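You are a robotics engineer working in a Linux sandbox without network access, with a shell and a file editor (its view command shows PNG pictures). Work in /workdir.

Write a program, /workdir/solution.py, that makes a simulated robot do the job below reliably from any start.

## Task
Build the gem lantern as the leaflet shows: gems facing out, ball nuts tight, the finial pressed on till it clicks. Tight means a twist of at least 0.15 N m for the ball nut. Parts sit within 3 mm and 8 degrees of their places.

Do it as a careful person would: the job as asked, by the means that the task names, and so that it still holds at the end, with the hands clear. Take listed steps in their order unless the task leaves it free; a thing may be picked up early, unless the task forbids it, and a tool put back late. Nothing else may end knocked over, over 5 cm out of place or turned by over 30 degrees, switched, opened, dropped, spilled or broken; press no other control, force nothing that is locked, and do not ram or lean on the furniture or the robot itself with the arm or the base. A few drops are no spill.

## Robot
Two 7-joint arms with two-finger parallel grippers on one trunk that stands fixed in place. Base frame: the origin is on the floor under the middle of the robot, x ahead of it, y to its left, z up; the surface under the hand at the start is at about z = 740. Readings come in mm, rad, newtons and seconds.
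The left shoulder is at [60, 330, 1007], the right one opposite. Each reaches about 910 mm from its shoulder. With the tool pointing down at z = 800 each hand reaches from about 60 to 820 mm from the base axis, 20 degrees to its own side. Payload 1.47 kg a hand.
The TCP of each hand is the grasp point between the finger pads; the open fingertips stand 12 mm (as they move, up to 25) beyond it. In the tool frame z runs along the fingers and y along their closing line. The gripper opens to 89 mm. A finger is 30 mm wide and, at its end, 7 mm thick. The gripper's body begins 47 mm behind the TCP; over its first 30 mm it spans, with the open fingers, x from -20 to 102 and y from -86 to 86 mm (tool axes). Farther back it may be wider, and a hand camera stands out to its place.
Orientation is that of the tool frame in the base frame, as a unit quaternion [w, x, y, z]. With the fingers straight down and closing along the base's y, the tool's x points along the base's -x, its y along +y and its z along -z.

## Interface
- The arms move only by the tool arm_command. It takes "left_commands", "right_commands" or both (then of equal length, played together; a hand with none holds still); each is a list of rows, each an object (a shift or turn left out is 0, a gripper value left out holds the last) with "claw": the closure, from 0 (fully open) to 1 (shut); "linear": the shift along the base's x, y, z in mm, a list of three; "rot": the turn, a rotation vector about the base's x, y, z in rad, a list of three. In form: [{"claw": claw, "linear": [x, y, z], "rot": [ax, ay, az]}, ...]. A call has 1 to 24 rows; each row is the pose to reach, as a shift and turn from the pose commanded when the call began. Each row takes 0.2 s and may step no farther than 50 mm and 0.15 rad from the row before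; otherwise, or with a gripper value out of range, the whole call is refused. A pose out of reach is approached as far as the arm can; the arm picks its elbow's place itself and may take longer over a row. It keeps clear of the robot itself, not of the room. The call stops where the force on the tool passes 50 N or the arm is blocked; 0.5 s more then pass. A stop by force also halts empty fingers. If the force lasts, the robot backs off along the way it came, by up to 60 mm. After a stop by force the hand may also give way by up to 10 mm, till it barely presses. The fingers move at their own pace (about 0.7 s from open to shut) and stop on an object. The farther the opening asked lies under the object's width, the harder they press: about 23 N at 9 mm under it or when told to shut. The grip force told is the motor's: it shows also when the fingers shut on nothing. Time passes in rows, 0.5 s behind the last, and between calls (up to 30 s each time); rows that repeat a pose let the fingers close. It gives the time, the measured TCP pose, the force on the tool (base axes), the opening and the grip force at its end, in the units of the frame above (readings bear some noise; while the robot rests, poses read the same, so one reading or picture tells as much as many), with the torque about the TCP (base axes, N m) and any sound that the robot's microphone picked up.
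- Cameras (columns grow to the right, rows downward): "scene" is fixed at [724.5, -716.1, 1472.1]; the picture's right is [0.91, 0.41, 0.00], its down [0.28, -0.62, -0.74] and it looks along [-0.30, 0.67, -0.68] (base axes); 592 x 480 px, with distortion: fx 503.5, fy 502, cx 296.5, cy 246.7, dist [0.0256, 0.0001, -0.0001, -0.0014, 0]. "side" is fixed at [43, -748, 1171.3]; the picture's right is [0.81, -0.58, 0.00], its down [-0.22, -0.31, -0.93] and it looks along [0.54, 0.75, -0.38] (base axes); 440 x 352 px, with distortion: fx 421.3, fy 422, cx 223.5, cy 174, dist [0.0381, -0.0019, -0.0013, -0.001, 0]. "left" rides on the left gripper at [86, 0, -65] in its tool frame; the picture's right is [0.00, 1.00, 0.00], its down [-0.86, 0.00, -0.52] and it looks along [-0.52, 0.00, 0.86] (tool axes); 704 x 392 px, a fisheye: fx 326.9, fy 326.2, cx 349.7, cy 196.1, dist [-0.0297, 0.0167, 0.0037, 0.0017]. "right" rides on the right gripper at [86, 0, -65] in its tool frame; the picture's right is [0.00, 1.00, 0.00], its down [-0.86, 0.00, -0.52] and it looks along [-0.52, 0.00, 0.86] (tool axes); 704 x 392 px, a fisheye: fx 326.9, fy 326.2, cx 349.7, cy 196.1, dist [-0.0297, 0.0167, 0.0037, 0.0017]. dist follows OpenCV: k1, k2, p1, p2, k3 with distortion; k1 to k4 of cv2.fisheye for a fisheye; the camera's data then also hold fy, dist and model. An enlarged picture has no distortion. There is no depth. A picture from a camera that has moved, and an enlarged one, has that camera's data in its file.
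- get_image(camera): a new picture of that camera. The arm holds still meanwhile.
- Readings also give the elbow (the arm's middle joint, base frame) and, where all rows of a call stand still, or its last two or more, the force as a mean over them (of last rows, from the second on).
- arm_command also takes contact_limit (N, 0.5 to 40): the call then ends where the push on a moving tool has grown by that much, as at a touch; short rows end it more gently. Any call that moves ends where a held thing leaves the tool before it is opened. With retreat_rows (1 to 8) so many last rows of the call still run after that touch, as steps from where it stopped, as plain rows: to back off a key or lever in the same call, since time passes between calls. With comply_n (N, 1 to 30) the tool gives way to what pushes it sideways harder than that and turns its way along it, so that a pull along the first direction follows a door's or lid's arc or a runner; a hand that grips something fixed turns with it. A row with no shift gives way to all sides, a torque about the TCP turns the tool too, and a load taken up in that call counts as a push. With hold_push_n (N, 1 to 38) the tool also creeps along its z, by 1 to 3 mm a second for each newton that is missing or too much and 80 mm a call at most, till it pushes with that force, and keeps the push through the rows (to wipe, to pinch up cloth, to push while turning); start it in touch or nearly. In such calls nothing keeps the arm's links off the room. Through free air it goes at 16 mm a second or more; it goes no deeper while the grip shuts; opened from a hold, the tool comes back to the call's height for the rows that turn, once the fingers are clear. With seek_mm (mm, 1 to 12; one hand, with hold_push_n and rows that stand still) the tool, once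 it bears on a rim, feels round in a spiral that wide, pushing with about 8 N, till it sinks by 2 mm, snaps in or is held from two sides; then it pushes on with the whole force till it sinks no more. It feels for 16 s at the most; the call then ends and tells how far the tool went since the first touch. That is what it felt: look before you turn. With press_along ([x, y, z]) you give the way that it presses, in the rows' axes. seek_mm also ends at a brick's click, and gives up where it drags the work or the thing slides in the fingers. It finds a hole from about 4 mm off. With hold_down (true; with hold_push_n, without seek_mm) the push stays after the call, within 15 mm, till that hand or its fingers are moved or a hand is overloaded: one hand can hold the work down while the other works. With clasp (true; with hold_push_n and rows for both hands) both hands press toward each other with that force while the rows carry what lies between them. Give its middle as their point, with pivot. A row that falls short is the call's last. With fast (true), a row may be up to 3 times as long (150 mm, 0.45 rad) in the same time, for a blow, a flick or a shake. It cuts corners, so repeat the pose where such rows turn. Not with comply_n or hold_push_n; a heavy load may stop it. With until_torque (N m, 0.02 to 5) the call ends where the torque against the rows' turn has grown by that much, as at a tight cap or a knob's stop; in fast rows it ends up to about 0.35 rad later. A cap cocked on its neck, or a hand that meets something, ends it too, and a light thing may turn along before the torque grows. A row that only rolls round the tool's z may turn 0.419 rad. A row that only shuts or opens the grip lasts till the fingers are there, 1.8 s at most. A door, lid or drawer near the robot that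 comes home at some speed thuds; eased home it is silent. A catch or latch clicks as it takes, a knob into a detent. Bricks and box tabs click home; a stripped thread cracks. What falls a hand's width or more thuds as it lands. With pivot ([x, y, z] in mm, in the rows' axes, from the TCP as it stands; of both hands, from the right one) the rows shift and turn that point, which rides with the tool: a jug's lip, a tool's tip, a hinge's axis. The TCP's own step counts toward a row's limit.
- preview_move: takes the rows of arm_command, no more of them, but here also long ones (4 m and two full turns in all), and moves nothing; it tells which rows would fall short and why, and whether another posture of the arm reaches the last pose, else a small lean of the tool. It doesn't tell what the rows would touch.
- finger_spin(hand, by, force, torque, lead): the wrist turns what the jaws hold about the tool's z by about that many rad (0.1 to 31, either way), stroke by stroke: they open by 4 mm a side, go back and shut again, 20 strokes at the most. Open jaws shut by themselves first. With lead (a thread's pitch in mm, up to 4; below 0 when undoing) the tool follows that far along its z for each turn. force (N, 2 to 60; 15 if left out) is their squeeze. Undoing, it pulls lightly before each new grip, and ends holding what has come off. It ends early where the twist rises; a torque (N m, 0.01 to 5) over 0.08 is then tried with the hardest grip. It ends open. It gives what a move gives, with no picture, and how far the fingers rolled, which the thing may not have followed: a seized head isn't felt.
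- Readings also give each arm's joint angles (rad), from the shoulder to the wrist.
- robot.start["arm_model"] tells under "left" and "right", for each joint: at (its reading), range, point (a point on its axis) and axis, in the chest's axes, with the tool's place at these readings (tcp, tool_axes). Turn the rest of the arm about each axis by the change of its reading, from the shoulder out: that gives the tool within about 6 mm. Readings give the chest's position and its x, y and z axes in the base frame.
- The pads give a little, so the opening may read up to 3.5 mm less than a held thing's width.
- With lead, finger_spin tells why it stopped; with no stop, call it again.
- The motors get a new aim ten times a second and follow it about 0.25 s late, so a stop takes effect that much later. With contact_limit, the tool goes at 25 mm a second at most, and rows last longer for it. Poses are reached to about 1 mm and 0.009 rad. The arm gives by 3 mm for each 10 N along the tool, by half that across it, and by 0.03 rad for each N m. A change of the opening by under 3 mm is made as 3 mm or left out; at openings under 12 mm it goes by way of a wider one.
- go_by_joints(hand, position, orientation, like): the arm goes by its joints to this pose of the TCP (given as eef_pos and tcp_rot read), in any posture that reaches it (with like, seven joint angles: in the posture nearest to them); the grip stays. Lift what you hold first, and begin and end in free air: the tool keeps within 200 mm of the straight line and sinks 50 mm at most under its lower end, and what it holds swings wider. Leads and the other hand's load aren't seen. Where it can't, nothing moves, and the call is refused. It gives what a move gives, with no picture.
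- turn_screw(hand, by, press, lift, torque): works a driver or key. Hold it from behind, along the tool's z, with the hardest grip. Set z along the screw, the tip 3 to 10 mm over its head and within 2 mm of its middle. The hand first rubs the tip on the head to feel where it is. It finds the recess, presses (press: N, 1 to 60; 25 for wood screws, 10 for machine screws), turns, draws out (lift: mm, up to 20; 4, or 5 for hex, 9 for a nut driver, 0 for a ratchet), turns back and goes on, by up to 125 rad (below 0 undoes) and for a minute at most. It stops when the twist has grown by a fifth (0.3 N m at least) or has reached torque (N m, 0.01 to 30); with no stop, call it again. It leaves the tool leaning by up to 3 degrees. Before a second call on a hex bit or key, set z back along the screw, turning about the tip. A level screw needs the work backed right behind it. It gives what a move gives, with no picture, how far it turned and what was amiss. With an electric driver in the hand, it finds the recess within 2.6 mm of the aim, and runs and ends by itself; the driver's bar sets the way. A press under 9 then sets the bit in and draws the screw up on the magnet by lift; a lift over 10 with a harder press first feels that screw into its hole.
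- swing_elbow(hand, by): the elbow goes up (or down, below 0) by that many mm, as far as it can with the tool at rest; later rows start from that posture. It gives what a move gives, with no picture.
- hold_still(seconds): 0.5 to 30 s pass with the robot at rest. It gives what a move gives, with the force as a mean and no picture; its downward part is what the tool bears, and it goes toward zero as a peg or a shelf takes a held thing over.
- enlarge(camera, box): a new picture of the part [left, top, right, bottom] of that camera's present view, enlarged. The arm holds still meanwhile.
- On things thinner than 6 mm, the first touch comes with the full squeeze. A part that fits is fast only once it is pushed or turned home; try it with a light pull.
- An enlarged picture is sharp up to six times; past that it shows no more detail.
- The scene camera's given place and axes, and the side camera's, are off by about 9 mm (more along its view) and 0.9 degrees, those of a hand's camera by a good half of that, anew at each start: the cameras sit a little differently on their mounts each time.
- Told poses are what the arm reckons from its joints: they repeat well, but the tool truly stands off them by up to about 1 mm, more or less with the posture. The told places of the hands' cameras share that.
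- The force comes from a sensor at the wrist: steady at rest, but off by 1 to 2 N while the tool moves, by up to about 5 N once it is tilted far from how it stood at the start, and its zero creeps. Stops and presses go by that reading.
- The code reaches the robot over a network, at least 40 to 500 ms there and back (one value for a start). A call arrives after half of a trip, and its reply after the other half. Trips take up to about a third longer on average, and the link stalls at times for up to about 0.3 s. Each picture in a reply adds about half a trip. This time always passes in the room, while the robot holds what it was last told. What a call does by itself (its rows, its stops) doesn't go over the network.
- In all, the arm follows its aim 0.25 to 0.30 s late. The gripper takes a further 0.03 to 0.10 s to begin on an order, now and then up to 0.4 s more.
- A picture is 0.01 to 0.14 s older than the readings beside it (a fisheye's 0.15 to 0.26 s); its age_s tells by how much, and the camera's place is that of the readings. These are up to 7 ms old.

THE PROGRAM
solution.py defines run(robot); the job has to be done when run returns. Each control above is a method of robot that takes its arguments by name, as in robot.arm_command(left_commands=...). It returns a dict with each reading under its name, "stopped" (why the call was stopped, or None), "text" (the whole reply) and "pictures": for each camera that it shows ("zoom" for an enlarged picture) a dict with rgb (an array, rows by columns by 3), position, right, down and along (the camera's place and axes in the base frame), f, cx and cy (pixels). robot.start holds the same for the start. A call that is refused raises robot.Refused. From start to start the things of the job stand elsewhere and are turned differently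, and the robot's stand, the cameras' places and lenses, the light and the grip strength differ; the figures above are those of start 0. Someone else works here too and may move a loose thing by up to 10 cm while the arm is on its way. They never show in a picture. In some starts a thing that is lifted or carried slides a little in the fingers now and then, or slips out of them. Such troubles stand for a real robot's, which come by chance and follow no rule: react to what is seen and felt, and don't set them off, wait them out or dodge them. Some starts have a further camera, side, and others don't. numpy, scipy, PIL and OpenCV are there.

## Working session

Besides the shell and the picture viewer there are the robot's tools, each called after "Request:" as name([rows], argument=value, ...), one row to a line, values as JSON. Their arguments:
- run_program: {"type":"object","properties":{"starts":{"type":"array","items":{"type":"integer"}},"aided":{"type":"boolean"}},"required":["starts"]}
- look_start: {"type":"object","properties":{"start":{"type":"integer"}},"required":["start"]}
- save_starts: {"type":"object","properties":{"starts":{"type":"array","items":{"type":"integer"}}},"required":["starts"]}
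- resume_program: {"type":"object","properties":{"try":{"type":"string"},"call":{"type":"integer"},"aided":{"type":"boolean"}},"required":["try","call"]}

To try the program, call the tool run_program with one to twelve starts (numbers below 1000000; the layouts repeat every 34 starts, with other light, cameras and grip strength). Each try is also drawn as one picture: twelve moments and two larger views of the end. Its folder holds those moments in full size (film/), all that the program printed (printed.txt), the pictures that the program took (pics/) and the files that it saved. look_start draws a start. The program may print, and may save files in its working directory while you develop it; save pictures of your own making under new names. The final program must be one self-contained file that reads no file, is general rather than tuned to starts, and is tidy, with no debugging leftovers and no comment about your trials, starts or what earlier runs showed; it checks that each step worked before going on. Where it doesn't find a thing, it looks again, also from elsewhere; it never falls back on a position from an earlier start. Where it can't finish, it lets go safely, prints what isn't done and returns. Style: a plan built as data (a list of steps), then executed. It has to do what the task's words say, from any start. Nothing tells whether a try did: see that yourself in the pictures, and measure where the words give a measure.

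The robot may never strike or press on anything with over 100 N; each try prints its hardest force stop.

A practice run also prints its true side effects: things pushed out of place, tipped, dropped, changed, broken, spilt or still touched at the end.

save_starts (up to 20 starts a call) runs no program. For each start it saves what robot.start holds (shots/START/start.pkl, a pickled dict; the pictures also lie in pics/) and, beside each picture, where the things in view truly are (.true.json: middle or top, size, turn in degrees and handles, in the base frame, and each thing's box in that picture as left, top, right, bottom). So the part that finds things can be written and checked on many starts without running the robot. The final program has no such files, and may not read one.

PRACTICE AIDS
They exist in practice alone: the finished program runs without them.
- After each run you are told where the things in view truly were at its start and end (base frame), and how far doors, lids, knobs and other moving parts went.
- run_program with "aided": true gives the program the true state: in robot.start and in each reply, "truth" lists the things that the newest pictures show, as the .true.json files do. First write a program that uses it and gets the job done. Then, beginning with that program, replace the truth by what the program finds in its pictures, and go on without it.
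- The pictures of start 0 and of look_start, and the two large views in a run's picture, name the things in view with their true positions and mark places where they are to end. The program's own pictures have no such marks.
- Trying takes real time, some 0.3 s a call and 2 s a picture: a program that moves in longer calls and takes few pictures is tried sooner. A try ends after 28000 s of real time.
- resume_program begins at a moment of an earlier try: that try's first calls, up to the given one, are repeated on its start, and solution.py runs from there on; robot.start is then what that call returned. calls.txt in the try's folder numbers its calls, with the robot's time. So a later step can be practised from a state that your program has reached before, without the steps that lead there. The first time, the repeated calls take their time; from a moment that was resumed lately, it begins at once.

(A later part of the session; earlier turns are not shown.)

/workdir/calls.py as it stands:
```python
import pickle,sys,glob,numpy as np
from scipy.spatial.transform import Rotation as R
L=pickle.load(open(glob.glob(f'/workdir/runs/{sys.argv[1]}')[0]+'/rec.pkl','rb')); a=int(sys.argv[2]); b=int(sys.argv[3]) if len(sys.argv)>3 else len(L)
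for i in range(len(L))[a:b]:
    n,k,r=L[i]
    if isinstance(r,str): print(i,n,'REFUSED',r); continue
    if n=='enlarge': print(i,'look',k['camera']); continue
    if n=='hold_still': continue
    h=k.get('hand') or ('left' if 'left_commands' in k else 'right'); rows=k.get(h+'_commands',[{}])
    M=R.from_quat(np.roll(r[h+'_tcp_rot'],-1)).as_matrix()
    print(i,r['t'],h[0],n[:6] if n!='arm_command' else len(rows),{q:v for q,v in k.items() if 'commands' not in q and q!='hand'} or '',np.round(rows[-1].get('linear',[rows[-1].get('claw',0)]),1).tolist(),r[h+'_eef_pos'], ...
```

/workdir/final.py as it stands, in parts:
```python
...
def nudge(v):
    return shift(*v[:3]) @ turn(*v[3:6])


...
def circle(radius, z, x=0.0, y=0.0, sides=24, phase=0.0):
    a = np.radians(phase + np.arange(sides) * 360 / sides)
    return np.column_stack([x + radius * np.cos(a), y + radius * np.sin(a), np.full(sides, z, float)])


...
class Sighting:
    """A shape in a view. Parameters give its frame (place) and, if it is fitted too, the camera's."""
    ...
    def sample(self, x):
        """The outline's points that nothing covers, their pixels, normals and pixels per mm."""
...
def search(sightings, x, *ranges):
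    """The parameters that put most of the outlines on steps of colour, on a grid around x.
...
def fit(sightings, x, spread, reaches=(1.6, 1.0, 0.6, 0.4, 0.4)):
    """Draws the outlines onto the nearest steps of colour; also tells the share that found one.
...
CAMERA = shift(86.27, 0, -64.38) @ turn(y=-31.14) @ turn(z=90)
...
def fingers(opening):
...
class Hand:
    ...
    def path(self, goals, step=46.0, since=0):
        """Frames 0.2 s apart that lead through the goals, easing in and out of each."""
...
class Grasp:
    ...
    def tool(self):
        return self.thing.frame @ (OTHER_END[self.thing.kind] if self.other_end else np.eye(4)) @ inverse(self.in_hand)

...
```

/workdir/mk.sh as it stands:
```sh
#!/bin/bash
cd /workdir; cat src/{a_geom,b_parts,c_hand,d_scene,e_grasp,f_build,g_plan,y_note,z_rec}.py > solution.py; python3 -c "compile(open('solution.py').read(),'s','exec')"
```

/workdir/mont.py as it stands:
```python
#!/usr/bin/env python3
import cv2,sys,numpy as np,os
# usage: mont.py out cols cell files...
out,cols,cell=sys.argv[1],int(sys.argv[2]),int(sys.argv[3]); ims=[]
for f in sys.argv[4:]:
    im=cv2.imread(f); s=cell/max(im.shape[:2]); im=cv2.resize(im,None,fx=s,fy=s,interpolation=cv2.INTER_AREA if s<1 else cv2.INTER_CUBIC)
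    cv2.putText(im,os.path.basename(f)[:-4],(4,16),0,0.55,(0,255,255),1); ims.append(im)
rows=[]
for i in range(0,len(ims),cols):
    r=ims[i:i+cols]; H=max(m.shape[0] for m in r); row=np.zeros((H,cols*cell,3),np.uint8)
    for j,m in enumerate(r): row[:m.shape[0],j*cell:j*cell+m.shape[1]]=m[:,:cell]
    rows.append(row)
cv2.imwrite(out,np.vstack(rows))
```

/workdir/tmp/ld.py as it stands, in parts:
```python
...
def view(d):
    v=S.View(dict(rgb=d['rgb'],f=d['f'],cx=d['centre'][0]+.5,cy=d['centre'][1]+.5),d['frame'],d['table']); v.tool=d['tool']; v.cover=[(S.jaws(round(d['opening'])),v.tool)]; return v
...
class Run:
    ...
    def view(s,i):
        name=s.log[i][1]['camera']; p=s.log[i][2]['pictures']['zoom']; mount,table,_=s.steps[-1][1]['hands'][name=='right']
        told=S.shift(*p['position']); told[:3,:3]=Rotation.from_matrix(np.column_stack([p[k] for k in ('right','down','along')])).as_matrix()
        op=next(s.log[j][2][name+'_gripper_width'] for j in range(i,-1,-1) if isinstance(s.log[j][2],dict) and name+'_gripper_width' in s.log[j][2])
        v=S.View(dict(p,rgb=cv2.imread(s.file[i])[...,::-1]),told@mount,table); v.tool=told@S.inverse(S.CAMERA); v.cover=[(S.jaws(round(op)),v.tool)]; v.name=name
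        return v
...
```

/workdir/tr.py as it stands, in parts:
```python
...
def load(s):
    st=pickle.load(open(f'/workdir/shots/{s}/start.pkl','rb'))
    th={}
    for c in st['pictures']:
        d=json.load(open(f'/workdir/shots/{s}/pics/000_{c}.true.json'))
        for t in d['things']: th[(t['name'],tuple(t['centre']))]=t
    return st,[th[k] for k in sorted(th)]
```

```bash
cd /workdir; sed -n 127,150p runs/045_start569/notes.txt | cut -c1-200; python3 calls.py 045_start569 470 640 | grep -n -B7 -A3 "passed its limit" | head -30 | cut -c1-230; python3 - <<'E'
import pickle,numpy as np
L=pickle.load(open('/workdir/runs/045_start569/rec.pkl','rb')); c=0
for i,(n,k,r) in enumerate(L):
    if isinstance(r,dict) and 'passed its limit' in (r.get('stopped') or '') and c<2:
        c+=1; print(i,r['text'][:1500]); print(k)
E
```

```text
DROP post 12 [604.5 162.6 983.3]
TROUBLE 770.1 the post slipped out of the fingers 
post [((0.32), 0.6, [609.0, 168.0], 0), ((0.76), (0.88), [646.0, 80.0], 90), ((0.21), (0.7), [648.0, 165.0], 0), ((0.24), (0.68), [647.0, 94.0], 0)]
plan post inf None None
 side [1, 0, 0, 0, 0, 0, 0, 0, 0, 0, 0, 0, 0, 0, 0]
rests post [(90, (0.94)), (0, (0.39)), (90, (0.94)), (90, (0.37)), (89, (0.22)), (91, (0.33)), (90, (0.96)), (91, (0.35)), (89, (0.23)), (90, (0.33))]
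examined [646.67 129.81 749.37] 89.59 d043
plan post inf None None
drag post [646.67 129.81 749.37] [ 63.64 -63.64   0.  ] 18.6 inf left 0.0 [636.77 139.71 774.1 ]
drag post [646.67 129.81 749.37] [ 77.94 -45.     0.  ] 13.45 inf left 0.0 [634.55 136.81 774.1 ]
drag post [646.67 129.81 749.37] [ 45.   -77.94   0.  ] 11.44 3.94 left 0.0 [645.73 145.43 774.1 ]
post [((0.75), (0.89), [653.0, 68.0], 90), ((0.32), (0.72), [656.0, 153.0], 0), ((0.2), (0.69), [655.0, 75.0], 0)]
plan post inf None None
 side [0, 0, 0, 0, 0, 0, 0, 0, 0, 0, 0, 0]
rests post [(90, (0.9)), (0, (0.28)), (90, (0.9)), (90, (0.31)), (94, (0.16)), (90, (0.31)), (90, (0.95)), (90, (0.33)), (92, (0.18)), (90, (0.32))]
examined [652.95 118.21 749.63] 89.62 d044
plan post inf None None
drag post [652.95 118.21 749.63] [ 63.64 -63.64   0.  ] 18.19 2.97 left 0.0 [648.   133.06 774.36]
post [((0.77), (0.86), [662.0, 61.0], 90), ((0.19), (0.7), [664.0, 149.0], 0), ((0.18), (0.7), [661.0, 72.0], 0)]
plan post 15.37 ('right', 18, 55) (array([ 470., -186.]), 0)
 side [0, 0, 0, 0, 0, 0, 0, 0, 0, 0, 0, 0, 0, 0]
TROUBLE 1057.5 the right arm stopped short: stopped in row 10 (right hand): the force on the tool passed its limit at 60 N (the readings are from after the stop); the commanded pose is now the measure
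 again [-1.68 -0.8  -1.8 ] 6.33
top [((0.98), 0.6, [550.0, -68.0], 0), ((0.98), (0.82), [550.0, -68.0], 0)]
122-631 look right
123-632 1033.4 r 16  [-40.5, -409.5, -0.4] [329.2, -519.3, 1046.3] yaw -179 tilt 0 F [-0.1, -0.1, 0.2] w 88.5 
124-633 1044.4 r 1  [0.0] [329.3, -519.1, 1046.3] yaw -179 tilt 0 F [-0.2, -0.3, 0.1] w 88.5 
125-634 1046.5 r swing_ {'by': 200} [0] [329.8, -519.7, 1045.8] yaw -179 tilt 0 F [0.0, -0.2, 0.0] w 88.5 
126-635 1051.5 r 22  [369.8, 556.7, -197.3] [699.8, 37.5, 848.9] yaw -93 tilt 51 F [0.3, -0.5, 0.7] w 88.5 
127-636 1053.2 r 5  [27.3, 41.0, -14.6] [726.2, 78.5, 834.4] yaw -89 tilt 55 F [-0.2, -0.2, 0.0] w 88.5 
128-638 look right
129:639 1057.5 r 10  [-64.5, -0.4, -25.6] [669.4, 79.4, 858.5] yaw -89 tilt 56 F [-0.5, -0.5, -0.2] w 88.5 stopped in row 10 (right hand): the force on the tool passed its limit at 60 N (the readings are from after th
639 t: 1057.5
left_eef_pos: [329.8, 519.3, 1046.5]
left_tcp_rot: [-0.001, 1.0, -0.003, 0.001]
left_ft_force: [0.9, 0.1, 0.5]
left_torque: [0.0, 0.14, -0.01]
left_gripper_width: 88.8
left_grasp_force: 0.1
left_joint angles: [0.166, -0.644, -0.579, 2.278, -0.34, 1.431, -0.272]
left_elbow: [-74.0, 381.9, 1267.9]
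right_eef_pos: [669.4, 79.4, 858.5]
right_tcp_rot: [-0.347, 0.626, 0.621, 0.32]
right_ft_force: [-0.5, -0.5, -0.2]
right_torque: [0.04, -0.06, -0.12]
right_gripper_width: 88.5
right_grasp_force: 0.0
right_joint angles: [0.197, 0.913, 0.293, 1.293, 0.979, 0.873, -1.854]
right_elbow: [314.9, -264.0, 1146.1]
right joints allow a turn about the tool's z of: [4.887, -1.222]
chest position: [0.1, 0.1, 1006.9]
chest axes: [[1.0, 0.0001, -0.0001], [-0.0001, 1.0, -0.0001], [0.0001, 0.0001, 1.0]]
stops so far: 1, the hardest at 60 N
stopped in row 10 (right hand): the force on the tool passed its limit at 60 N (the readings are from after the stop); the commanded pose is now the measured one
{'right_commands': [{'linear': [0.0, 0.0, 19.289512062901508], 'rot': [-2.2973866866174846e-16, 1.5007691422821333e-16, -1.0527603094834248e-16]}, {'linear': [0.0, 0.0, 55.11289160828983], 'rot': [-2.2973866866174846e-16, 1.5007691422821333e-16, -1.0527603094834248e-16]}, {'linear': [0.0, 0.0, 74.40240367119134], 'rot': [-2.2973866866174846e-16, 1.5007691422821333e-16, -1.0527603094834248e-16]}, {'linear': [-16.715978303636348, -0.09270575627169819, 74.40240367119134], 'rot': [-6.784348770987225e-05, -0.0003253315262781853, -2.614936421011575e-05]}, {'linear': [-47.75993801038965, -0.2648735893476868, 74.40240367119134], 'rot': [-0.00019389346965516051, -0.0009295099640955811, -7.46943994763116e-05]}, {'linear': [-64.475916314026, -0.357579345619385, 74.40240367119134], 'rot': [-0.0002617961167340358, -0.0012548321359288188, -0.00010082430951677664]}, {'linear': [-64.475916314026, -0.357579345619385, 58.77740367119134], 'rot': [-0.0002617961167340358, -0.0012548321359288188, -0.00010082430951677664]}, {'linear': [-64.475916314026, -0.357579345619385, 24.402403671191337], 'rot': [-0.0002617961167340358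, -0.0012548321359288188, -0.00010082430951677664]}, {'linear': [-64.475916314026, -0.357579345619385, -9.972596328808663], 'rot': [-0.0002617961167340358, -0.0012548321359288188, -0.00010082430951677664]}, {'linear': [-64.475916314026, -0.357579345619385, -25.597596328808663], 'rot': [-0.0002617961167340358, -0.0012548321359288188, -0.00010082430951677664]}]}
691 t: 1162.5
left_eef_pos: [329.7, 520.5, 1046.4]
left_tcp_rot: [-0.001, 1.0, 0.0, 0.001]
left_ft_force: [0.7, 0.3, 0.5]
left_torque: [-0.02, 0.1, -0.02]
left_gripper_width: 88.8
left_grasp_force: 0.0
left_joint angles: [0.222, -0.667, -0.618, 2.274, -0.37, 1.443, -0.237]
left_elbow: [-76.9, 392.1, 1263.9]
right_eef_pos: [668.0, 80.4, 860.3]
right_tcp_rot: [-0.346, 0.625, 0.622, 0.32]
right_ft_force: [0.6, 0.4, 0.5]
right_torque: [-0.1, 0.02, 0.02]
right_gripper_width: 88.5
right_grasp_force: 0.2
right_joint angles: [0.105, 0.932, 0.443, 1.314, 0.85, 0.81, -1.81]
right_elbow: [320.0, -280.0, 1144.0]
right joints allow a turn about the tool's z of: [4.887, -2.094]
chest position: [0.1, 0.2, 1006.9]
chest axes: [[1.0, 0.0001, -0.0001], [-0.0001, 1.0, -0.0002], [0.0001, 0.0002, 1.0]]
stops so far: 2, the hardest at 60 N
stopped in row 10 (right hand): the force on the tool passed its limit at 60 N (the readings are from after the stop); the commanded pose is now the measured one
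{'right_commands': [{'linear': [0.0, 0.0, 19.445067618457074], 'rot': [-2.6569085226590694e-16, 3.369077241967458e-17, -9.036759815834808e-18]}, {'linear': [0.0, 0.0, 55.557336052734286], 'rot': [-2.6569085226590694e-16, 3.369077241967458e-17, -9.036759815834808e-18]}, {'linear': [0.0, 0.0, 75.00240367119136], 'rot': [-2.6569085226590694e-16, 3.369077241967458e-17, -9.036759815834808e-18]}, {'linear': [-16.740872570248484, 0.01831882049610556, 75.00240367119136], 'rot': [0.0004261299278287638, -0.00016870466647995056, 0.0006664892797834634]}, {'linear': [-47.83106448642434, 0.05233948713174641, 75.00240367119136], 'rot': [0.0012185223618525198, -0.0004825864863755419, 0.0019035140396582236]}, {'linear': [-64.57193705667294, 0.07065830762785197, 75.00240367119136], 'rot': [0.001645737769870638, -0.0006519084083572008, 0.0025692047936940613]}, {'linear': [-64.57193705667294, 0.07065830762785197, 59.37740367119136], 'rot': [0.001645737769870638, -0.0006519084083572008, 0.0025692047936940613]}, {'linear': [-64.57193705667294, 0.07065830762785197, 25.00240367119136], 'rot': [0.001645737769870638, -0.0006519084083572008, 0.0025692047936940613]}, {'linear': [-64.57193705667294, 0.07065830762785197, -9.37259632880864], 'rot': [0.001645737769870638, -0.0006519084083572008, 0.0025692047936940613]}, {'linear': [-64.57193705667294, 0.07065830762785197, -24.99759632880864], 'rot': [0.001645737769870638, -0.0006519084083572008, 0.0025692047936940613]}]}
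```

```bash
cd /workdir; grep -n "def gap" -A4 src/a_geom.py; grep -n "STEP 1[4-9]\|DROP nut" runs/045_start556/notes.txt; awk '/STEP 14/{c++} c>=1' runs/045_start556/notes.txt | grep "^plan\|TROUBLE\|DROP\|^examined\|^drag\| set \|STEP\| grip" | sed -E 's/ +/ /g; s/\[ /[/g; s/ \]/]/g; s/array//' | cut -c1-110 | head -130
```

```text
56:def gap(frame, other):
57-    """How far apart two frames are; a turn counts as at an arm of 200 mm."""
58-    return norm(frame[:3, 3] - other[:3, 3]) + 200 * norm(frame[:3, 0] - other[:3, 0])
59-
60-
180:STEP 14 656 fit_part 178
190:STEP 15 685 tighten 189
202:STEP 16 722 fit_part 193
254:DROP nut 1 [493.8 -80.5 813.4]
612:STEP 17 3037 withdraw 1367
STEP 14 656 fit_part 178
plan nut 1.11 ('left', 22.4, 0) None
 grip 22.3 [0.5 0.3 -0.2] 25.8 0.11
STEP 15 685 tighten 189
STEP 16 722 fit_part 193
plan nut 1.37 ('right', 22.4, 0) None
 grip 22.8 [-0.5 -1.7 6.5] 26.6 0.36
TROUBLE 1359.2 the nut is no longer where it was 
plan nut 42.96 ('left', 22.4, 45) (([432., -54.]), 90)
examined [424.41 160.31 871.97] 90.0 d085
plan nut 40.37 ('left', 22.4, 30) (([432., -54.]), 90)
 grip 22.8 [-0.1 0.5 -0.1] 25.5 30.09
 set nut [0.6 -0.22 0.4]
plan nut 1.36 ('right', 22.4, 0) None
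TROUBLE 1513.7 the nut is no longer where it was 
plan nut 1.36 ('right', 22.4, 0) None
examined [456.1 -290.5 746.72] 0.0 d089
plan nut 1.37 ('right', 22.4, 0) None
examined [640.37 -154.88 746.18] 0.0 d090
plan nut 9.24 ('right', 22.4, 55) (([522., -70.]), 0)
examined [433.62 -66.4 751.73] 90.0 d091
plan nut 9.24 ('right', 22.4, 55) (([520., -70.]), 0)
 grip 22.8 [-1.1 -3.4 8.9] 26.4 55.02
DROP nut 1 [493.8 -80.5 813.4]
TROUBLE 1707.8 the nut slipped out of the fingers 
plan nut 37.7 ('right', 22.4, 55) (([562., -98.]), 90)
examined [464.89 -69.16 745.49] 90.0 d094
plan nut inf None None
drag nut [464.89 -69.16 745.49] [25. 43.3 0.] 82.32 1.87 right 0.0 [457.89 -81.28 770.22]
plan nut 1.07 ('left', 22.4, 0) None
examined [478.18 -43.38 746.16] 63.0 d095
plan nut inf None None
drag nut [478.18 -43.38 746.16] [35.36 35.36 0.] 74.98 1.87 right 0.0 [468.28 -53.28 770.89]
plan nut 9.29 ('right', 22.4, 45) (([424., -90.]), 0)
examined [493.6 -37.51 751.25] 90.0 d096
plan nut 9.28 ('right', 22.4, 45) (([424., -90.]), 0)
 grip 22.3 [0.2 -0.6 0.6] 25.5 45.02
 set nut [-0.04 0.01 2.81]
plan nut 1.07 ('left', 22.4, 0) None
examined [420.65 -91.92 746.13] 0.0 d099
plan nut inf None None
drag nut [456.1 -290.5 746.72] [70. 121.24 0.] 39.33 1.87 right 0.0 [449.1 -302.62 771.44]
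plan nut 1.36 ('right', 22.4, 0) None
examined [457.51 -269.04 749.45] 63.0 d100
plan nut 7.47 ('right', 22.4, 45) (([482., -28.]), 0)
 grip 26.5 [0.4 -2. 6.1] 28.4 45.01
TROUBLE 2183.5 the fingers did not close on the nut 
plan nut inf None None
examined [456.08 -265.93 748.76] 90.0 d103
plan nut 9.16 ('right', 22.4, 45) (([482., -28.]), 0)
 grip 22.1 [-0.6 0.8 1.7] 25.2 44.98
 set nut [-0.5 -0.21 2.91]
plan nut 1.07 ('left', 22.4, 0) None
examined [482. -28. 752.5] 0.0 d106
TROUBLE 2267.4 the nut is no longer where it was 
plan nut 1.82 ('left', 22.4, 0) None
examined [487.74 15.09 752.47] 158.0 d107
plan nut 37.7 ('right', 22.4, 55) (([510., -58.]), 90)
 grip 22.3 [-2.1 -2.7 9.4] 27.1 55.21
 set nut [0.1 0.23 6.55]
plan nut 9.51 ('right', 22.4, 55) (([448., -10.]), 0)
examined [512.66 -69.79 752.07] 90.0 d110
plan nut 9.51 ('right', 22.4, 55) (([450., -10.]), 0)
 grip 22.8 [-1.9 -2.2 7.1] 26.3 55.38
 set nut [-0. -0.53 0.47]
plan nut 1.1 ('left', 22.4, 0) None
examined [448.87 -13.77 746.26] 0.0 d113
plan nut inf None None
drag nut [448.87 -13.77 746.26] [50. 0. 0.] 78.78 1.87 right 0.0 [434.87 -13.77 770.98]
plan nut 1.14 ('left', 22.4, 0) None
examined [451.02 -13.13 746.64] 0.0 d114
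plan nut inf None None
drag nut [451.02 -13.13 746.64] [50. 0. 0.] 78.26 1.87 right 0.0 [437.02 -13.13 771.37]
plan nut 1.37 ('right', 22.4, 0) None
examined [640.78 -154.9 746.95] 0.0 d115
plan nut inf None None
drag nut [640.78 -154.9 746.95] [-70. 121.24 0.] 53.29 1.88 right 0.0 [647.78 -167.02 771.68]
plan nut 1.11 ('left', 22.4, 0) None
examined [470.03 -13.17 745.2] 90.0 d116
plan nut inf None None
drag nut [470.03 -13.17 745.2] [25. -43.3 0.] 52.9 1.87 left 0.0 [463.03 -1.05 769.92]
TROUBLE 2915.0 no nut can be taken to its place 
plan nut 1.13 ('left', 22.4, 0) None
examined [571.53 -36.67 746.14] 0.0 d117
plan nut inf None None
drag nut [571.53 -36.67 746.14] [-0. -50. 0.] 58.09 1.87 right 0.0 [571.53 -22.67 770.87]
plan nut 1.13 ('left', 22.4, 0) None
examined [571.76 -37.75 746.69] 0.0 d118
plan nut inf None None
drag nut [571.76 -37.75 746.69] [-0. -50. 0.] 57.89 1.87 right 0.0 [571.76 -23.75 771.42]
plan nut 1.07 ('left', 22.4, 0) None
examined [480.44 -28.94 747.17] 125.0 d119
plan nut inf None None
drag nut [480.44 -28.94 747.17] [35.36 35.36 0.] 56.63 1.87 right 0.0 [470.54 -38.84 771.9]
plan nut 10.16 ('left', 22.4, 45) (([552., 30.]), 0)
examined [482.42 -28.61 749.85] 0.0 d120
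plan nut 1.08 ('left', 22.4, 0) None
 grip 22.1 [0. 1.2 1.2] 25.6 0.11
TROUBLE 3362.9 the nut did not go in 
plan nut 3.27 ('left', 22.4, 0) (([482., -28.]), 0)
 set nut [0.22 -0.02 1.4]
plan nut 1.13 ('left', 22.4, 0) None
examined [480.69 -30.48 746.92] 125.0 d126
plan nut inf None None
drag nut [480.69 -30.48 746.92] [25. 43.3 0.] 58.03 1.87 right 0.0 [473.69 -42.61 771.64]
plan nut 1.13 ('left', 22.4, 0) None
examined [486.91 -14.59 746.16] 63.0 d127
plan nut inf None None
drag nut [486.91 -14.59 746.16] [35.36 35.36 0.] 55.18 1.87 right 0.0 [477.01 -24.49 770.89]
plan nut 1.13 ('left', 22.4, 0) None
examined [489.19 -15.71 747.24] 125.0 d128
plan nut inf None None
drag nut [489.19 -15.71 747.24] [35.36 35.36 0.] 55.82 1.87 right 0.0 [479.29 -25.61 771.97]
plan nut 1.13 ('left', 22.4, 0) None
examined [496.22 -13.81 748.16] 90.0 d129
plan nut inf None None
drag nut [496.22 -13.81 748.16] [35.36 35.36 0.] 53.88 1.87 left 0.0 [486.32 -23.71 772.89]
plan nut 1.16 ('left', 22.4, 0) None
examined [536.84 21.73 752.62] 125.0 d130
plan nut 35.46 ('left', 22.4, 15) (([498., -40.]), 90)
 grip 22.1 [-0.9 0.1 -0.6] 25.9 15.25
 set nut [0.4 -1.13 2.98]
plan nut 9.37 ('right', 22.4, 55) (([506., -138.]), 0)
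examined [499.03 -54.51 752.58] 90.0 d133
TROUBLE 3898.9 no nut can be taken to its place 
plan nut 1.14 ('left', 22.4, 0) None
examined [420.67 -91.81 746.05] 0.0 d134
plan nut 1.14 ('left', 22.4, 0) None
examined [496.8 -55.13 747.38] 90.0 d135
plan nut 9.37 ('right', 22.4, 55) (([490., -144.]), 0)
```

```bash
cd /workdir; echo $(( $(wc -l < runs/045_start547/calls.txt) - $(python3 -c "import pickle;print(len(pickle.load(open('runs/045_start547/rec.pkl','rb'))))") + 1 )); sed -n 436,444p runs/045_start547/calls.txt; cat > solution.py <<'E'
import numpy as np
from scipy.spatial.transform import Rotation as R
def quat(yaw,pitch=0):
    return np.roll((R.from_euler('z',yaw,degrees=True)*R.from_euler('y',pitch+180,degrees=True)).as_quat(),1).tolist()
def run(robot):
    s=robot.start; print(s['left_eef_pos'],s['left_joint angles'])
    like=[-0.6,-0.5,0,2.3,0,1.35,-0.6]
    for pos,yaw,pitch in [([450,520,1046],180,0),([330,520,1046],180,0),([550,420,1046],180,0),([450,520,1150],180,0),([450,330,1046],180,0),([450,520,960],180,0),([450,520,1046],120,0),([450,520,1046],240,0),([600,520,1046],180,-40),([700,520,1100],180,-60)]:
        try:
            r=robot.go_by_joints(hand='left',position=pos,orientation=quat(yaw,pitch),like=like); print('OK',pos,yaw,pitch,r['left_joint angles'],r['left_eef_pos'],r['stopped']); break
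        except robot.Refused as e: print('no',pos,yaw,pitch,e)
E
```

```text
-1
436 768.9 s arm_command
437 770.3 s arm_command
438 771.9 s swing_elbow
439 777.0 s arm_command
440 778.1 s arm_command
441 779.2 s swing_elbow
442 783.7 s arm_command
443 786.1 s arm_command
444 787.3 s arm_command
```

```bash
cd /workdir; sed -n 202,216p runs/045_start556/notes.txt | sed -E 's/ +/ /g' | cut -c1-200; grep "^see.*right\|^see.*left" runs/045_start556/notes.txt | sed -E 's/ +/ /g' | head -14; ./mk.sh; cd tmp; cat > c556.py <<'E'
from ld import *
np.set_printoptions(precision=2,suppress=True,linewidth=200)
for run in ['045_start556','045_start550','045_start553']:
    R=Run(run)
    for h,(m,_,_) in zip('lr',R.steps[-1][1]['hands']): print(run,h,m[:3,3],Rotation.from_matrix(m[:3,:3]).as_rotvec(degrees=True))
R=Run('045_start556'); print([(i,R.log[i][1]['camera'],R.file[i][-12:]) for i in R.looks[:17]])
E
python3 c556.py
```

```text
STEP 16 722 fit_part 193
plan nut 1.37 ('right', 22.4, 0) None
see nut right [ 552.68 -155.97 740. ] [ 3.47 -1.55 0. ] 0.0 0.54 d080
see nut right [ 549.09 -154.04 734.11] [-3.59 1.93 -5.89] 0.0 0.98 d081
 grip 22.8 [-0.5 -1.7 6.5] 26.6 0.36
 inland 200.0 []
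 again [ 0.39 -0.59 3.72] 5.44
 align [ 0.26 -1.11 -0.96 0.11 0.16 -0.23 2.82 0.09 -3.43 0.03 0.01 -0.77 -0.64 -2.19 -0.39] [0.92 0. 0.43 0.82] d082
 close [ 0.48 -0. -1.14 0. 0. 0.04 0.03 -0.03 0.09 0.01 0. -0.01 -0.55 -1.15 0.13] [0.98 0. 0.71 0.86] d083
 down nut [0. 0.] [0.34 0.01 4.01] [ 0.2 -0.5 2.3]
see nut right [402.89 163.08 866.79] [-2.36 0.48 3.78] 0.0 0.28 d084
TROUBLE 1359.2 the nut is no longer where it was 
base [((0.35), 0.6, [460.0, 146.0], 0), ((0.3), (0.8), [460.0, 146.0], 0)]
nut [((0.21), (0.52), [809.0, 459.0], 158), ((0.48), (0.44), [893.0, 509.0], 90), ((0.04), (0.41), [881.0, 500.0], 0), ((0.48), 0.55, [427.0, 159.0], 0), ((0.61), 0.55, [414.0, 164.0], 90), ((0.46), 0
plan nut 42.96 ('left', 22.4, 45) (array([432., -54.]), 90)
see holder left [594.47 61.92 740. ] [-1.17 0.16 0. ] 0.0 0.99 d001
see holder left [594.63 62.2 740.45] [0.16 0.28 0.45] 0.0 1.0 d002
see holder left [603.83 45.7 740.65] [ 0.09 -0.44 0. ] 0.0 0.99 d004
see holder left [603.84 46.33 740.43] [ 0.01 0.63 -0.21] 0.0 0.98 d005
see holder left [465.55 149.26 758.48] [0.54 0.83 0.48] 0.0 0.99 d008
see candle left [597.54 -9.91 740. ] [-0.36 0.84 0. ] 0.0 0.98 d009
see candle left [597.63 -9.77 740.73] [0.09 0.15 0.73] 0.0 0.98 d010
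see candle right [563.4 21.5 758.33] [-3.39 2.55 0. ] 90.0 0.51 d012
see candle right [563.25 23.93 756.36] [-0.15 2.43 -1.96] 90.0 0.77 d013
see candle left [410.05 11.08 734.32] [3.18 1.78 0. ] 0.0 0.77 d015
see candle left [409.52 10.69 736.32] [-0.54 -0.4 2. ] 0.0 0.74 d016
see candle left [465.8 148.25 763.58] [ 0.51 -0.72 1.08] 0.0 0.98 d019
see post left [507.27 443.92 752. ] [-0.65 0.46 0. ] 0.0 0.98 d020
see post left [507.48 443.85 752.32] [ 0.22 -0.07 0.32] 0.0 0.98 d021
045_start556 l [-4.17 -1.31 -3.53] [0.19 0.04 0.43]
045_start556 r [  4.     4.82 -13.06] [ 0.31 -0.25 -0.26]
045_start550 l [-0.5  -1.85  6.8 ] [ 0.09 -0.01  0.02]
045_start550 r [1.45 5.54 8.36] [ 0.08  0.37 -0.19]
045_start553 l [ 1.91 -1.5  -4.09] [ 0.21  0.17 -0.31]
045_start553 r [-5.96  0.97  5.7 ] [ 0.01  0.23 -0.51]
[(12, 'left', '015_zoom.png'), (14, 'left', '017_zoom.png'), (15, 'left', '018_zoom.png'), (18, 'left', '022_zoom.png'), (21, 'left', '026_zoom.png'), (24, 'left', '029_zoom.png'), (27, 'left', '033_zoom.png'), (30, 'left', '036_zoom.png'), (36, 'right', '043_zoom.png'), (38, 'right', '046_zoom.png'), (39, 'right', '047_zoom.png'), (42, 'right', '051_zoom.png'), (45, 'right', '054_zoom.png'), (48, 'right', '058_zoom.png'), (51, 'right', '061_zoom.png'), (54, 'right', '065_zoom.png'), (60, 'left', '074_zoom.png')]
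```

```bash
cd /workdir/tmp; cat > c2.py <<'E'
from ld import *
import re,os
np.set_printoptions(precision=1,suppress=True,linewidth=200)
rows=[]
for d in sorted(glob.glob('/workdir/runs/0[34][0-9]_*')):
    if not os.path.exists(d+'/steps.pkl') or not os.path.exists(d+'/notes.txt') or d[-12:-9]<'035': continue
    st=pickle.load(open(d+'/steps.pkl','rb'))
    if st[0][2]!=0: continue
    txt=open(d+'/notes.txt').read()
    for h,(m,_,_) in zip(('left','right'),st[-1][1]['hands']):
        z=[]
        for k,a,b in re.findall(r'see (\w+) %s \[(.*?)\] \[(.*?)\]'%h,txt):
            a=np.array(a.split(),float); b=np.array(b.split(),float)
            if k in('holder','candle','nut','dome','top') and abs(a[2]-b[2]-740)<0.01 and b[2]!=0: z.append(b[2])
        if z: rows.append((np.median(z),len(z),d[-12:],h,m[:3,3]))
rows.sort(key=lambda r:r[0]); print(len(rows))
for r in rows[:6]+rows[-6:]: print(*r)
M=np.array([r[4] for r in rows]); print(M.mean(0),M.std(0),np.abs(M).max(0)); print(np.std([r[0] for r in rows]))
R=Run('045_start556'); ims=[]
for i,op in ((36,18),(38,88.8)):
    v=R.view(i); v.cover=[]; w=R.log[i-1][2]['right_gripper_width']; print(w,R.log[i][1],R.log[i][2]['pictures']['zoom'].get('age_s'))
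    s=S.Sighting(v,S.fingers(w),lambda x:v.tool,shade=1); im=v.rgb[...,::-1].copy(); im=cv2.convertScaleAbs(im,alpha=2)
    for p in s.sample(None)[1]: cv2.circle(im,(int(p[0]),int(p[1])),1,(0,0,255),-1)
    cv2.imwrite(f'k{i}.png',im)
E
python3 c2.py; cd ..; python3 mont.py tmp/m.png 2 800 tmp/k36.png tmp/k38.png
```

```text
126
-5.89 1 045_start556 right [  4.    4.8 -13.1]
-2.19 6 037_start391 left [3.3 0.1 1. ]
-1.85 2 041_start503 left [-2.3 -1.8  0.5]
-1.49 3 036_start350 left [ 4.5 -0.2  0.8]
-1.48 3 035_start331 left [-0.7 -1.7 -1.7]
-1.085 4 035_start318 left [ 0.2 -0.3 -3.3]
0.955 4 039_start423 left [-3.2 -2.5 10.2]
1.045 4 035_start309 right [-4.  -5.1  0.9]
1.08 3 041_start506 left [-4.5 -0.1 -2.4]
1.18 5 036_start350 right [-3.2  0.3  4.3]
1.27 1 045_start569 right [  1.6  -2.5 -10.7]
2.015 2 037_start394 right [  8.   -2.1 -10.5]
[-0.5 -0.6  0. ] [3.4 3.1 6.5] [12.4  8.2 13.7]
0.7883508033648705
17.7 {'camera': 'right', 'box': [242.33002056910692, 214.52104810472778, 457.06997943089283, 389.17976934213146]} 0.209
88.8 {'camera': 'right', 'box': [100.0, 230.72443445190552, 600.5905424736577, 392.0]} 0.199
```

View /workdir/tmp/m.png

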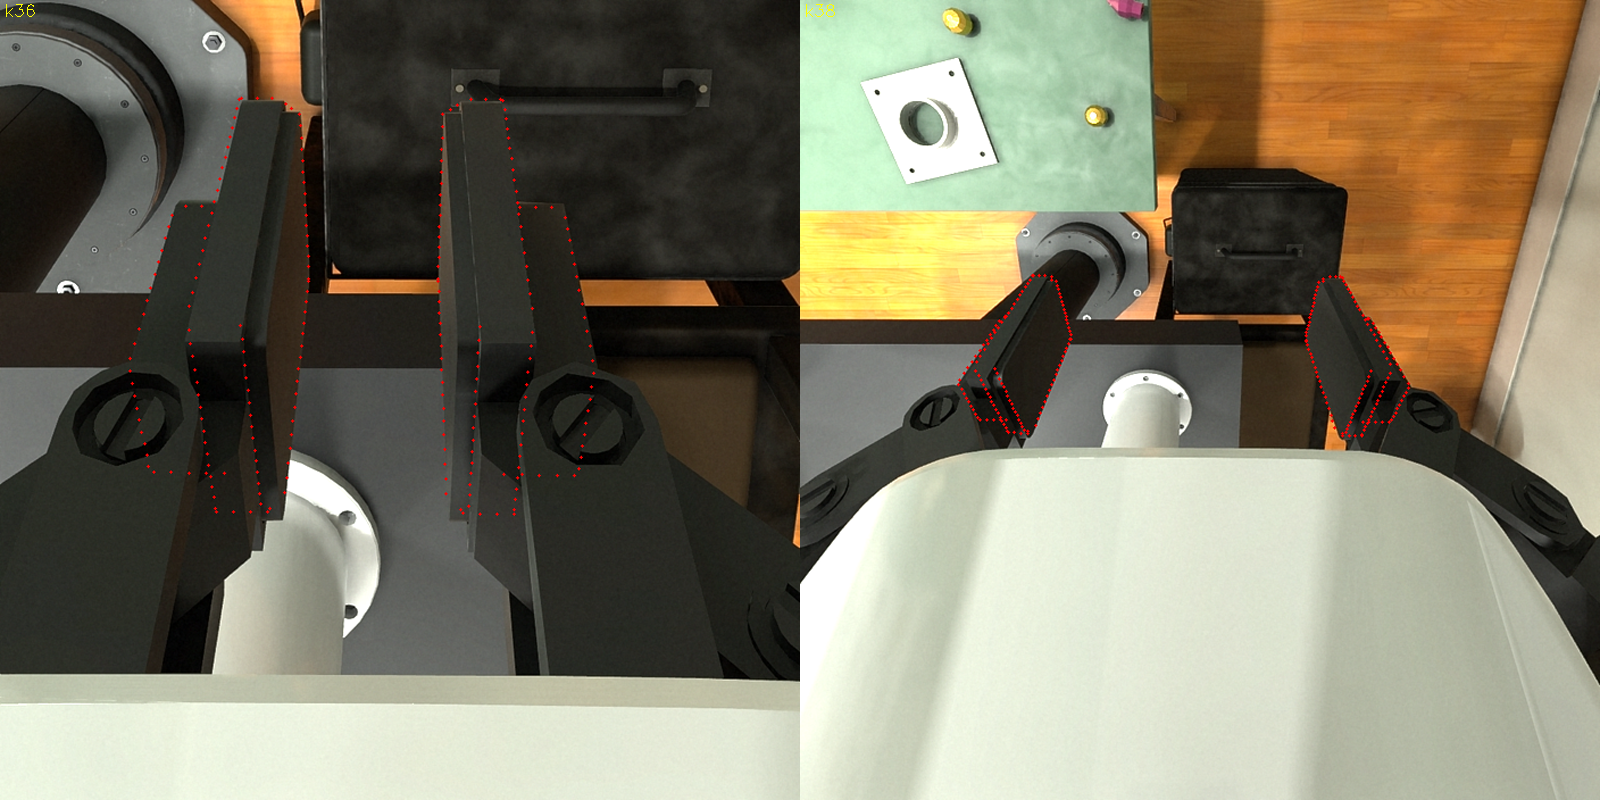

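```bash
cd /workdir/tmp; cat > c3.py <<'E'
from ld import *
import time
np.set_printoptions(precision=2,suppress=True,linewidth=200)
def sights(R,name):
    out=[]
    ids=[i for i in R.looks if R.log[i][1]['camera']==name]
    first=[i for i in ids if R.log[i-1][0]=='arm_command' and 'claw' in R.log[i-1][1].get(name+'_commands',[{}])[0] and i<90]
    for i in first[-2:]:
        v=R.view(i); v.cover=[]; w=R.log[i-1][2][name+'_gripper_width']
        out.append(S.Sighting(v,S.fingers(w),lambda x:np.eye(4),camera=lambda x:S.CAMERA@S.nudge(x),shade=1))
    return out
if __name__=='__main__':
    R=Run('045_start556'); sg=sights(R,'right'); t=time.time()
    x0=S.search(sg,np.zeros(6),(0,15,1),(1,15,1),(2,24,2)); print(x0,time.time()-t)
    for z in range(-20,1,2):
        x=S.search(sg,np.eye(6)[2]*z,(0,15,1),(1,15,1))
        y,sh=S.fit(sg,x,[4,4,4,.5,.5,.5],(2,1.6,1,.6,.4,.4,.3)); y2,sh2=S.fit(sg,y,[4,4,4,.5,.5,.5],(1,.6,.4,.4,.3,.3)); print(z,x[:3],y,round(sh,3),y2,round(sh2,3))
    print(time.time()-t)
E
python3 c3.py; cd ..; grep -n "see nut\|see dome\|see top" runs/045_start556/notes.txt | head -8; python3 mont.py tmp/m.png 3 520 runs/045_start556/d080.jpg runs/045_start556/d081.jpg runs/045_start556/d012.jpg
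```

```text
[  4.   4. -12.   0.   0.   0.] 0.7883555889129639
-20 [  4.   8. -20.] [  3.84   8.21 -19.14   0.14  -0.29  -0.45] 0.542 [  4.11   8.3  -18.99   0.24  -0.43  -0.49] 0.554
-18 [  4.   7. -18.] [  3.15   7.43 -18.02   0.04   0.16  -0.19] 0.572 [  3.3    7.68 -18.26   0.1    0.08  -0.23] 0.574
-16 [  4.   5. -16.] [  3.84   5.   -13.99   0.    -0.19  -0.27] 0.574 [  3.92   4.77 -13.14   0.18  -0.22  -0.26] 0.726
-14 [  4.   4. -14.] [  4.     4.78 -13.07   0.26  -0.25  -0.24] 0.755 [  4.07   5.06 -13.16   0.42  -0.28  -0.25] 0.744
-12 [  4.   4. -12.] [  4.     4.82 -13.06   0.31  -0.25  -0.26] 0.74 [  4.09   5.14 -13.18   0.46  -0.29  -0.25] 0.752
-10 [  4.   3. -10.] [  3.01   3.42 -10.98   0.19   0.26  -0.14] 0.633 [  2.91   3.65 -11.1    0.3    0.3   -0.17] 0.645
-8 [ 4.  3. -8.] [ 3.56  3.01 -9.86  0.38 -0.01 -0.16] 0.645 [  3.39   3.48 -10.03   0.64   0.05  -0.22] 0.651
-6 [ 3.  1. -6.] [ 3.49  0.85 -6.84  0.1  -0.17 -0.54] 0.586 [ 3.66  1.07 -6.94  0.21 -0.26 -0.56] 0.586
-4 [ 4.  1. -4.] [ 3.92  0.09 -5.35  0.12 -0.16 -0.13] 0.576 [ 4.09  0.1  -5.33  0.15 -0.26 -0.17] 0.554
-2 [ 3. -1. -2.] [ 2.91 -1.22 -3.52  0.02  0.15 -0.43] 0.506 [ 3.13 -1.15 -3.61  0.04  0.09 -0.37] 0.542
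0 [0. 9. 0.] [ 1.73  8.17 -1.61 -0.02 -0.53  0.94] 0.482 [ 2.57  8.7  -1.78  0.18 -0.79  1.34] 0.513
1.5615971088409424
172:see top left [ 452.92 -100.55  740.  ] [-0.87  0.76  0.  ] 0.0 0.92 d063
173:see top left [ 452.59 -100.63  740.02] [-0.33 -0.07  0.02] 0.0 0.89 d064
179:see top left [466.15 148.12 853.78] [ 0.69 -0.52 -0.22] 0.0 0.86 d067
182:see nut left [662.52  94.99 740.  ] [-0.22  0.85  0.  ] 0.0 0.96 d068
183:see nut left [663.01  95.4  740.54] [0.49 0.4  0.54] 0.0 0.97 d069
189:see nut left [479.93 209.88 864.25] [ 0.12 -0.16  0.41] 0.0 0.96 d072
191:see nut left [479.64 209.25 863.83] [-0.16 -0.79  0.  ] 0.0 0.95 d073
192:see nut left [479.76 209.6  864.34] [0.11 0.35 0.5 ] 0.0 0.97 d074
```

View /workdir/tmp/m.png

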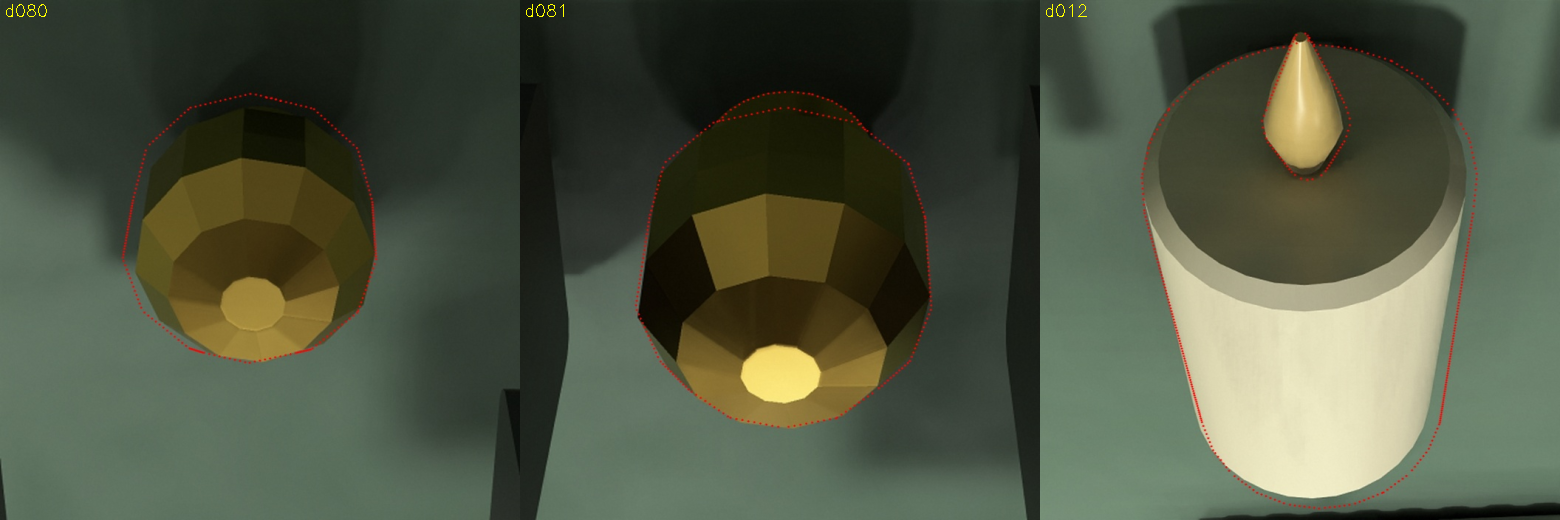

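```bash
cd /workdir/tmp; cat > c4.py <<'E'
from c3 import *
R=Run('045_start556')
ids=[i for i in R.looks if R.log[i][1]['camera']=='right' and R.log[i][1]['box'][2]-R.log[i][1]['box'][0]>350]
for i in ids[:14]+ids[20:200:25]:
    v=R.view(i); v.cover=[]; w=next(R.log[j][2]['right_gripper_width'] for j in range(i,-1,-1) if isinstance(R.log[j][2],dict) and 'right_gripper_width' in R.log[j][2])
    sg=[S.Sighting(v,S.fingers(w),lambda x:np.eye(4),camera=lambda x:S.CAMERA@S.nudge(x),shade=1)]
    x=S.search(sg,np.array([4,5,-13,0,0,0.]),(0,6,1),(1,6,1),(2,12,2)); y,sh=S.fit(sg,x,[4,4,4,.01,.01,.01],(2,1.6,1,.6,.4,.4,.3))
    r=next(R.log[j][2] for j in range(i,-1,-1) if isinstance(R.log[j][2],dict) and 'right_eef_pos' in R.log[j][2])
    print(i,r['t'],w,y[:3],round(sh,2),'tool',v.tool[:3,3]-r['right_eef_pos'])
for h in ('left','right'):
    p=R.log[0][2]['pictures'][h]; print({k:p[k] for k in p if k in('f','fy','cx','cy','dist','position')},R.log[0][2][h+'_eef_pos'])
E
python3 c4.py; cd ..; grep "see .* right" runs/045_start556/notes.txt | sed -E 's/ +/ /g' | head -20; python3 calls.py 045_start556 722 740 | cut -c1-200
```

```text
38 56.3 88.8 [  3.68   4.36 -12.92] 0.63 tool [-2.18 -0.39 -7.5 ]
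39 56.3 88.8 [  3.7    4.42 -12.87] 0.76 tool [-2.18 -0.39 -7.51]
42 61.5 88.8 [  3.65   4.29 -12.86] 0.74 tool [-2.08 -0.47 -7.56]
45 64.4 88.8 [  3.68   4.28 -12.82] 0.69 tool [-2.05 -0.26 -7.89]
48 68.8 88.8 [  3.65   4.38 -12.83] 0.72 tool [-2.39 -0.24 -7.78]
51 72.3 88.8 [  3.66   4.4  -12.85] 0.71 tool [-2.19 -0.32 -7.41]
54 75.3 88.8 [  3.64   4.41 -12.79] 0.71 tool [-1.78 -0.36 -7.22]
96 163.9 88.8 [  3.68   4.39 -12.8 ] 0.75 tool [-2.28 -0.28 -7.49]
99 167.7 88.8 [  3.66   4.4  -12.93] 0.7 tool [-2.02 -0.3  -7.63]
102 170.8 88.8 [  3.7    4.31 -12.81] 0.74 tool [-2.1   0.01 -7.12]
105 174.6 88.8 [  3.69   4.36 -12.82] 0.76 tool [-2.29 -0.44 -7.65]
108 178.1 88.8 [  3.68   4.43 -12.87] 0.67 tool [-2.18 -0.25 -7.42]
111 181.1 88.8 [  3.68   4.39 -12.82] 0.72 tool [-2.23 -0.48 -7.53]
192 315.3 88.8 [  3.72   4.41 -12.82] 0.75 tool [-2.34 -0.23 -7.52]
323 542.8 88.8 [  3.66   4.4  -12.61] 0.71 tool [-2.24 -0.64 -7.45]
1008 1852.8 88.8 [  3.65   4.36 -12.6 ] 0.71 tool [-2.3  -0.18 -7.49]
1368 2583.3 88.8 [  3.69   4.37 -12.88] 0.76 tool [-2.18 -0.2  -7.9 ]
1603 3005.1 88.3 [  3.65   4.46 -12.5 ] 0.7 tool [-2.07 -0.54 -7.46]
1934 3587.0 88.8 [  3.67   4.43 -12.8 ] 0.71 tool [-2.41 -0.26 -7.68]
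2201 4120.9 88.8 [  3.65   4.44 -12.65] 0.72 tool [-1.75 -0.53 -7.39]
2470 4621.5 88.8 [  3.67   4.39 -12.77] 0.74 tool [-1.91 -0.18 -7.47]
2700 5025.6 88.3 [  3.67   4.48 -12.41] 0.7 tool [-2.29 -0.21 -7.48]
{'position': array([ 299.7,  255.4, 1146.5]), 'f': 326.9, 'cx': 349.7, 'cy': 196.1, 'fy': 326.2, 'dist': array([-0.03,  0.02,  0.  ,  0.  ])} [385.6, 255.9, 1082.5]
{'position': array([ 362.8, -127.2, 1046.2]), 'f': 326.9, 'cx': 349.7, 'cy': 196.1, 'fy': 326.2, 'dist': array([-0.03,  0.02,  0.  ,  0.  ])} [445.1, -126.8, 988.9]
see candle right [563.4 21.5 758.33] [-3.39 2.55 0. ] 90.0 0.51 d012
see candle right [563.25 23.93 756.36] [-0.15 2.43 -1.96] 90.0 0.77 d013
see nut right [ 552.68 -155.97 740. ] [ 3.47 -1.55 0. ] 0.0 0.54 d080
see nut right [ 549.09 -154.04 734.11] [-3.59 1.93 -5.89] 0.0 0.98 d081
see nut right [402.89 163.08 866.79] [-2.36 0.48 3.78] 0.0 0.28 d084
see nut right [ 459.73 -290.37 740. ] [1.05 1.66 0. ] 0.0 0.41 d088
see nut right [433.57 -52.37 751.73] [-0.2 1.53 0. ] 90.0 0.55 d092
see nut right [434.69 -51.42 747.17] [ 1.12 0.95 -4.56] 90.0 0.72 d093
see nut right [477.64 -30.17 751.25] [-5.54 0.43 0. ] 90.0 0.45 d097
see nut right [477.3 -28.64 750.35] [-0.35 1.53 -0.9 ] 90.0 0.76 d098
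see nut right [ 450.29 -250.56 743.77] [-2.55 8.37 0. ] 63.0 0.63 d101
see nut right [ 451.19 -249.35 743.64] [ 0.9 1.21 -0.13] 63.0 0.67 d102
see nut right [ 450.24 -285.39 748.76] [-0.7 -8.06 0. ] 90.0 0.97 d104
see nut right [ 450.59 -284.85 749.15] [0.35 0.54 0.39] 90.0 0.98 d105
see nut right [488.08 21.9 764.06] [-0.55 2.21 0. ] 158.0 0.51 d108
see nut right [488.21 22.41 758.92] [ 0.13 0.51 -5.13] 158.0 0.8 d109
see nut right [514.49 -55.45 752.07] [2. 1.83 0. ] 90.0 0.55 d111
see nut right [512.34 -54.44 746.69] [-2.14 1.02 -5.38] 90.0 0.95 d112
see nut right [576.26 -40.43 746.44] [ 1.54 -1.87 0. ] 63.0 0.32 d156
722 look left
723 1310.8 r 1  [0.6] [465.3, -95.1, 1053.7] yaw 90 tilt 27 F [-0.4, -0.8, 0.5] w 38.0 
724 1314.8 r 16  [83.9, -59.3, -239.7] [549.3, -154.3, 814.2] yaw 150 tilt 0 F [0.0, -0.4, 0.6] w 38.0 
726 look right
727 1317.2 r 1  [3.4, -1.7, -15.4] [552.6, -155.8, 798.6] yaw 150 tilt 0 F [-0.2, -0.6, 0.2] w 38.0 
728 1319.2 r 7 {'contact_limit': 5} [0.1, -0.2, -27.7] [552.2, -156.8, 770.5] yaw 149 tilt 0 F [-0.3, -0.7, 0.4] w 38.0 
730 look right
731 1321.5 r 1  [-3.5, 2.0, -8.9] [550.0, -154.6, 764.2] yaw 149 tilt 0 F [0.4, -1.7, 4.3] w 38.0 
732 1322.9 r 1  [0.9] [549.5, -154.8, 765.2] yaw 149 tilt 0 F [-0.5, -1.7, 6.5] w 22.8 
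733 1327.7 l 17  [-149.6, 310.4, 112.6] [330.7, 520.2, 1045.6] yaw 179 tilt 0 F [0.5, 0.1, 0.1] w 34.5 
734 1332.1 r 19  [-144.5, 318.5, 155.7] [404.6, 164.3, 917.2] yaw 166 tilt 0 F [-0.1, -0.5, 0.0] w 22.8 
735 1332.8 r 1  [0.4, -0.6, 3.7] [405.1, 163.7, 921.2] yaw 166 tilt 0 F [-0.2, -0.5, -0.4] w 22.8 
736 1334.5 l swing_ {'by': 200} [0] [330.7, 520.2, 1045.4] yaw -180 tilt 0 F [0.4, 0.1, 0.2] w 34.5 
737 1339.8 l 22  [92.6, -130.8, 8.3] [423.5, 389.5, 1054.9] yaw -79 tilt 27 F [0.2, 0.2, 0.1] w 34.5 
738 1340.5 l 1  [0.0, 0.0, 0.0] [423.3, 389.4, 1054.5] yaw -79 tilt 27 F [0.2, 0.2, -0.3] w 34.5 
739 1341.9 l 1  [0.0] [423.3, 389.4, 1054.5] yaw -79 tilt 27 F [0.2, 0.2, -0.3] w 88.8 
```

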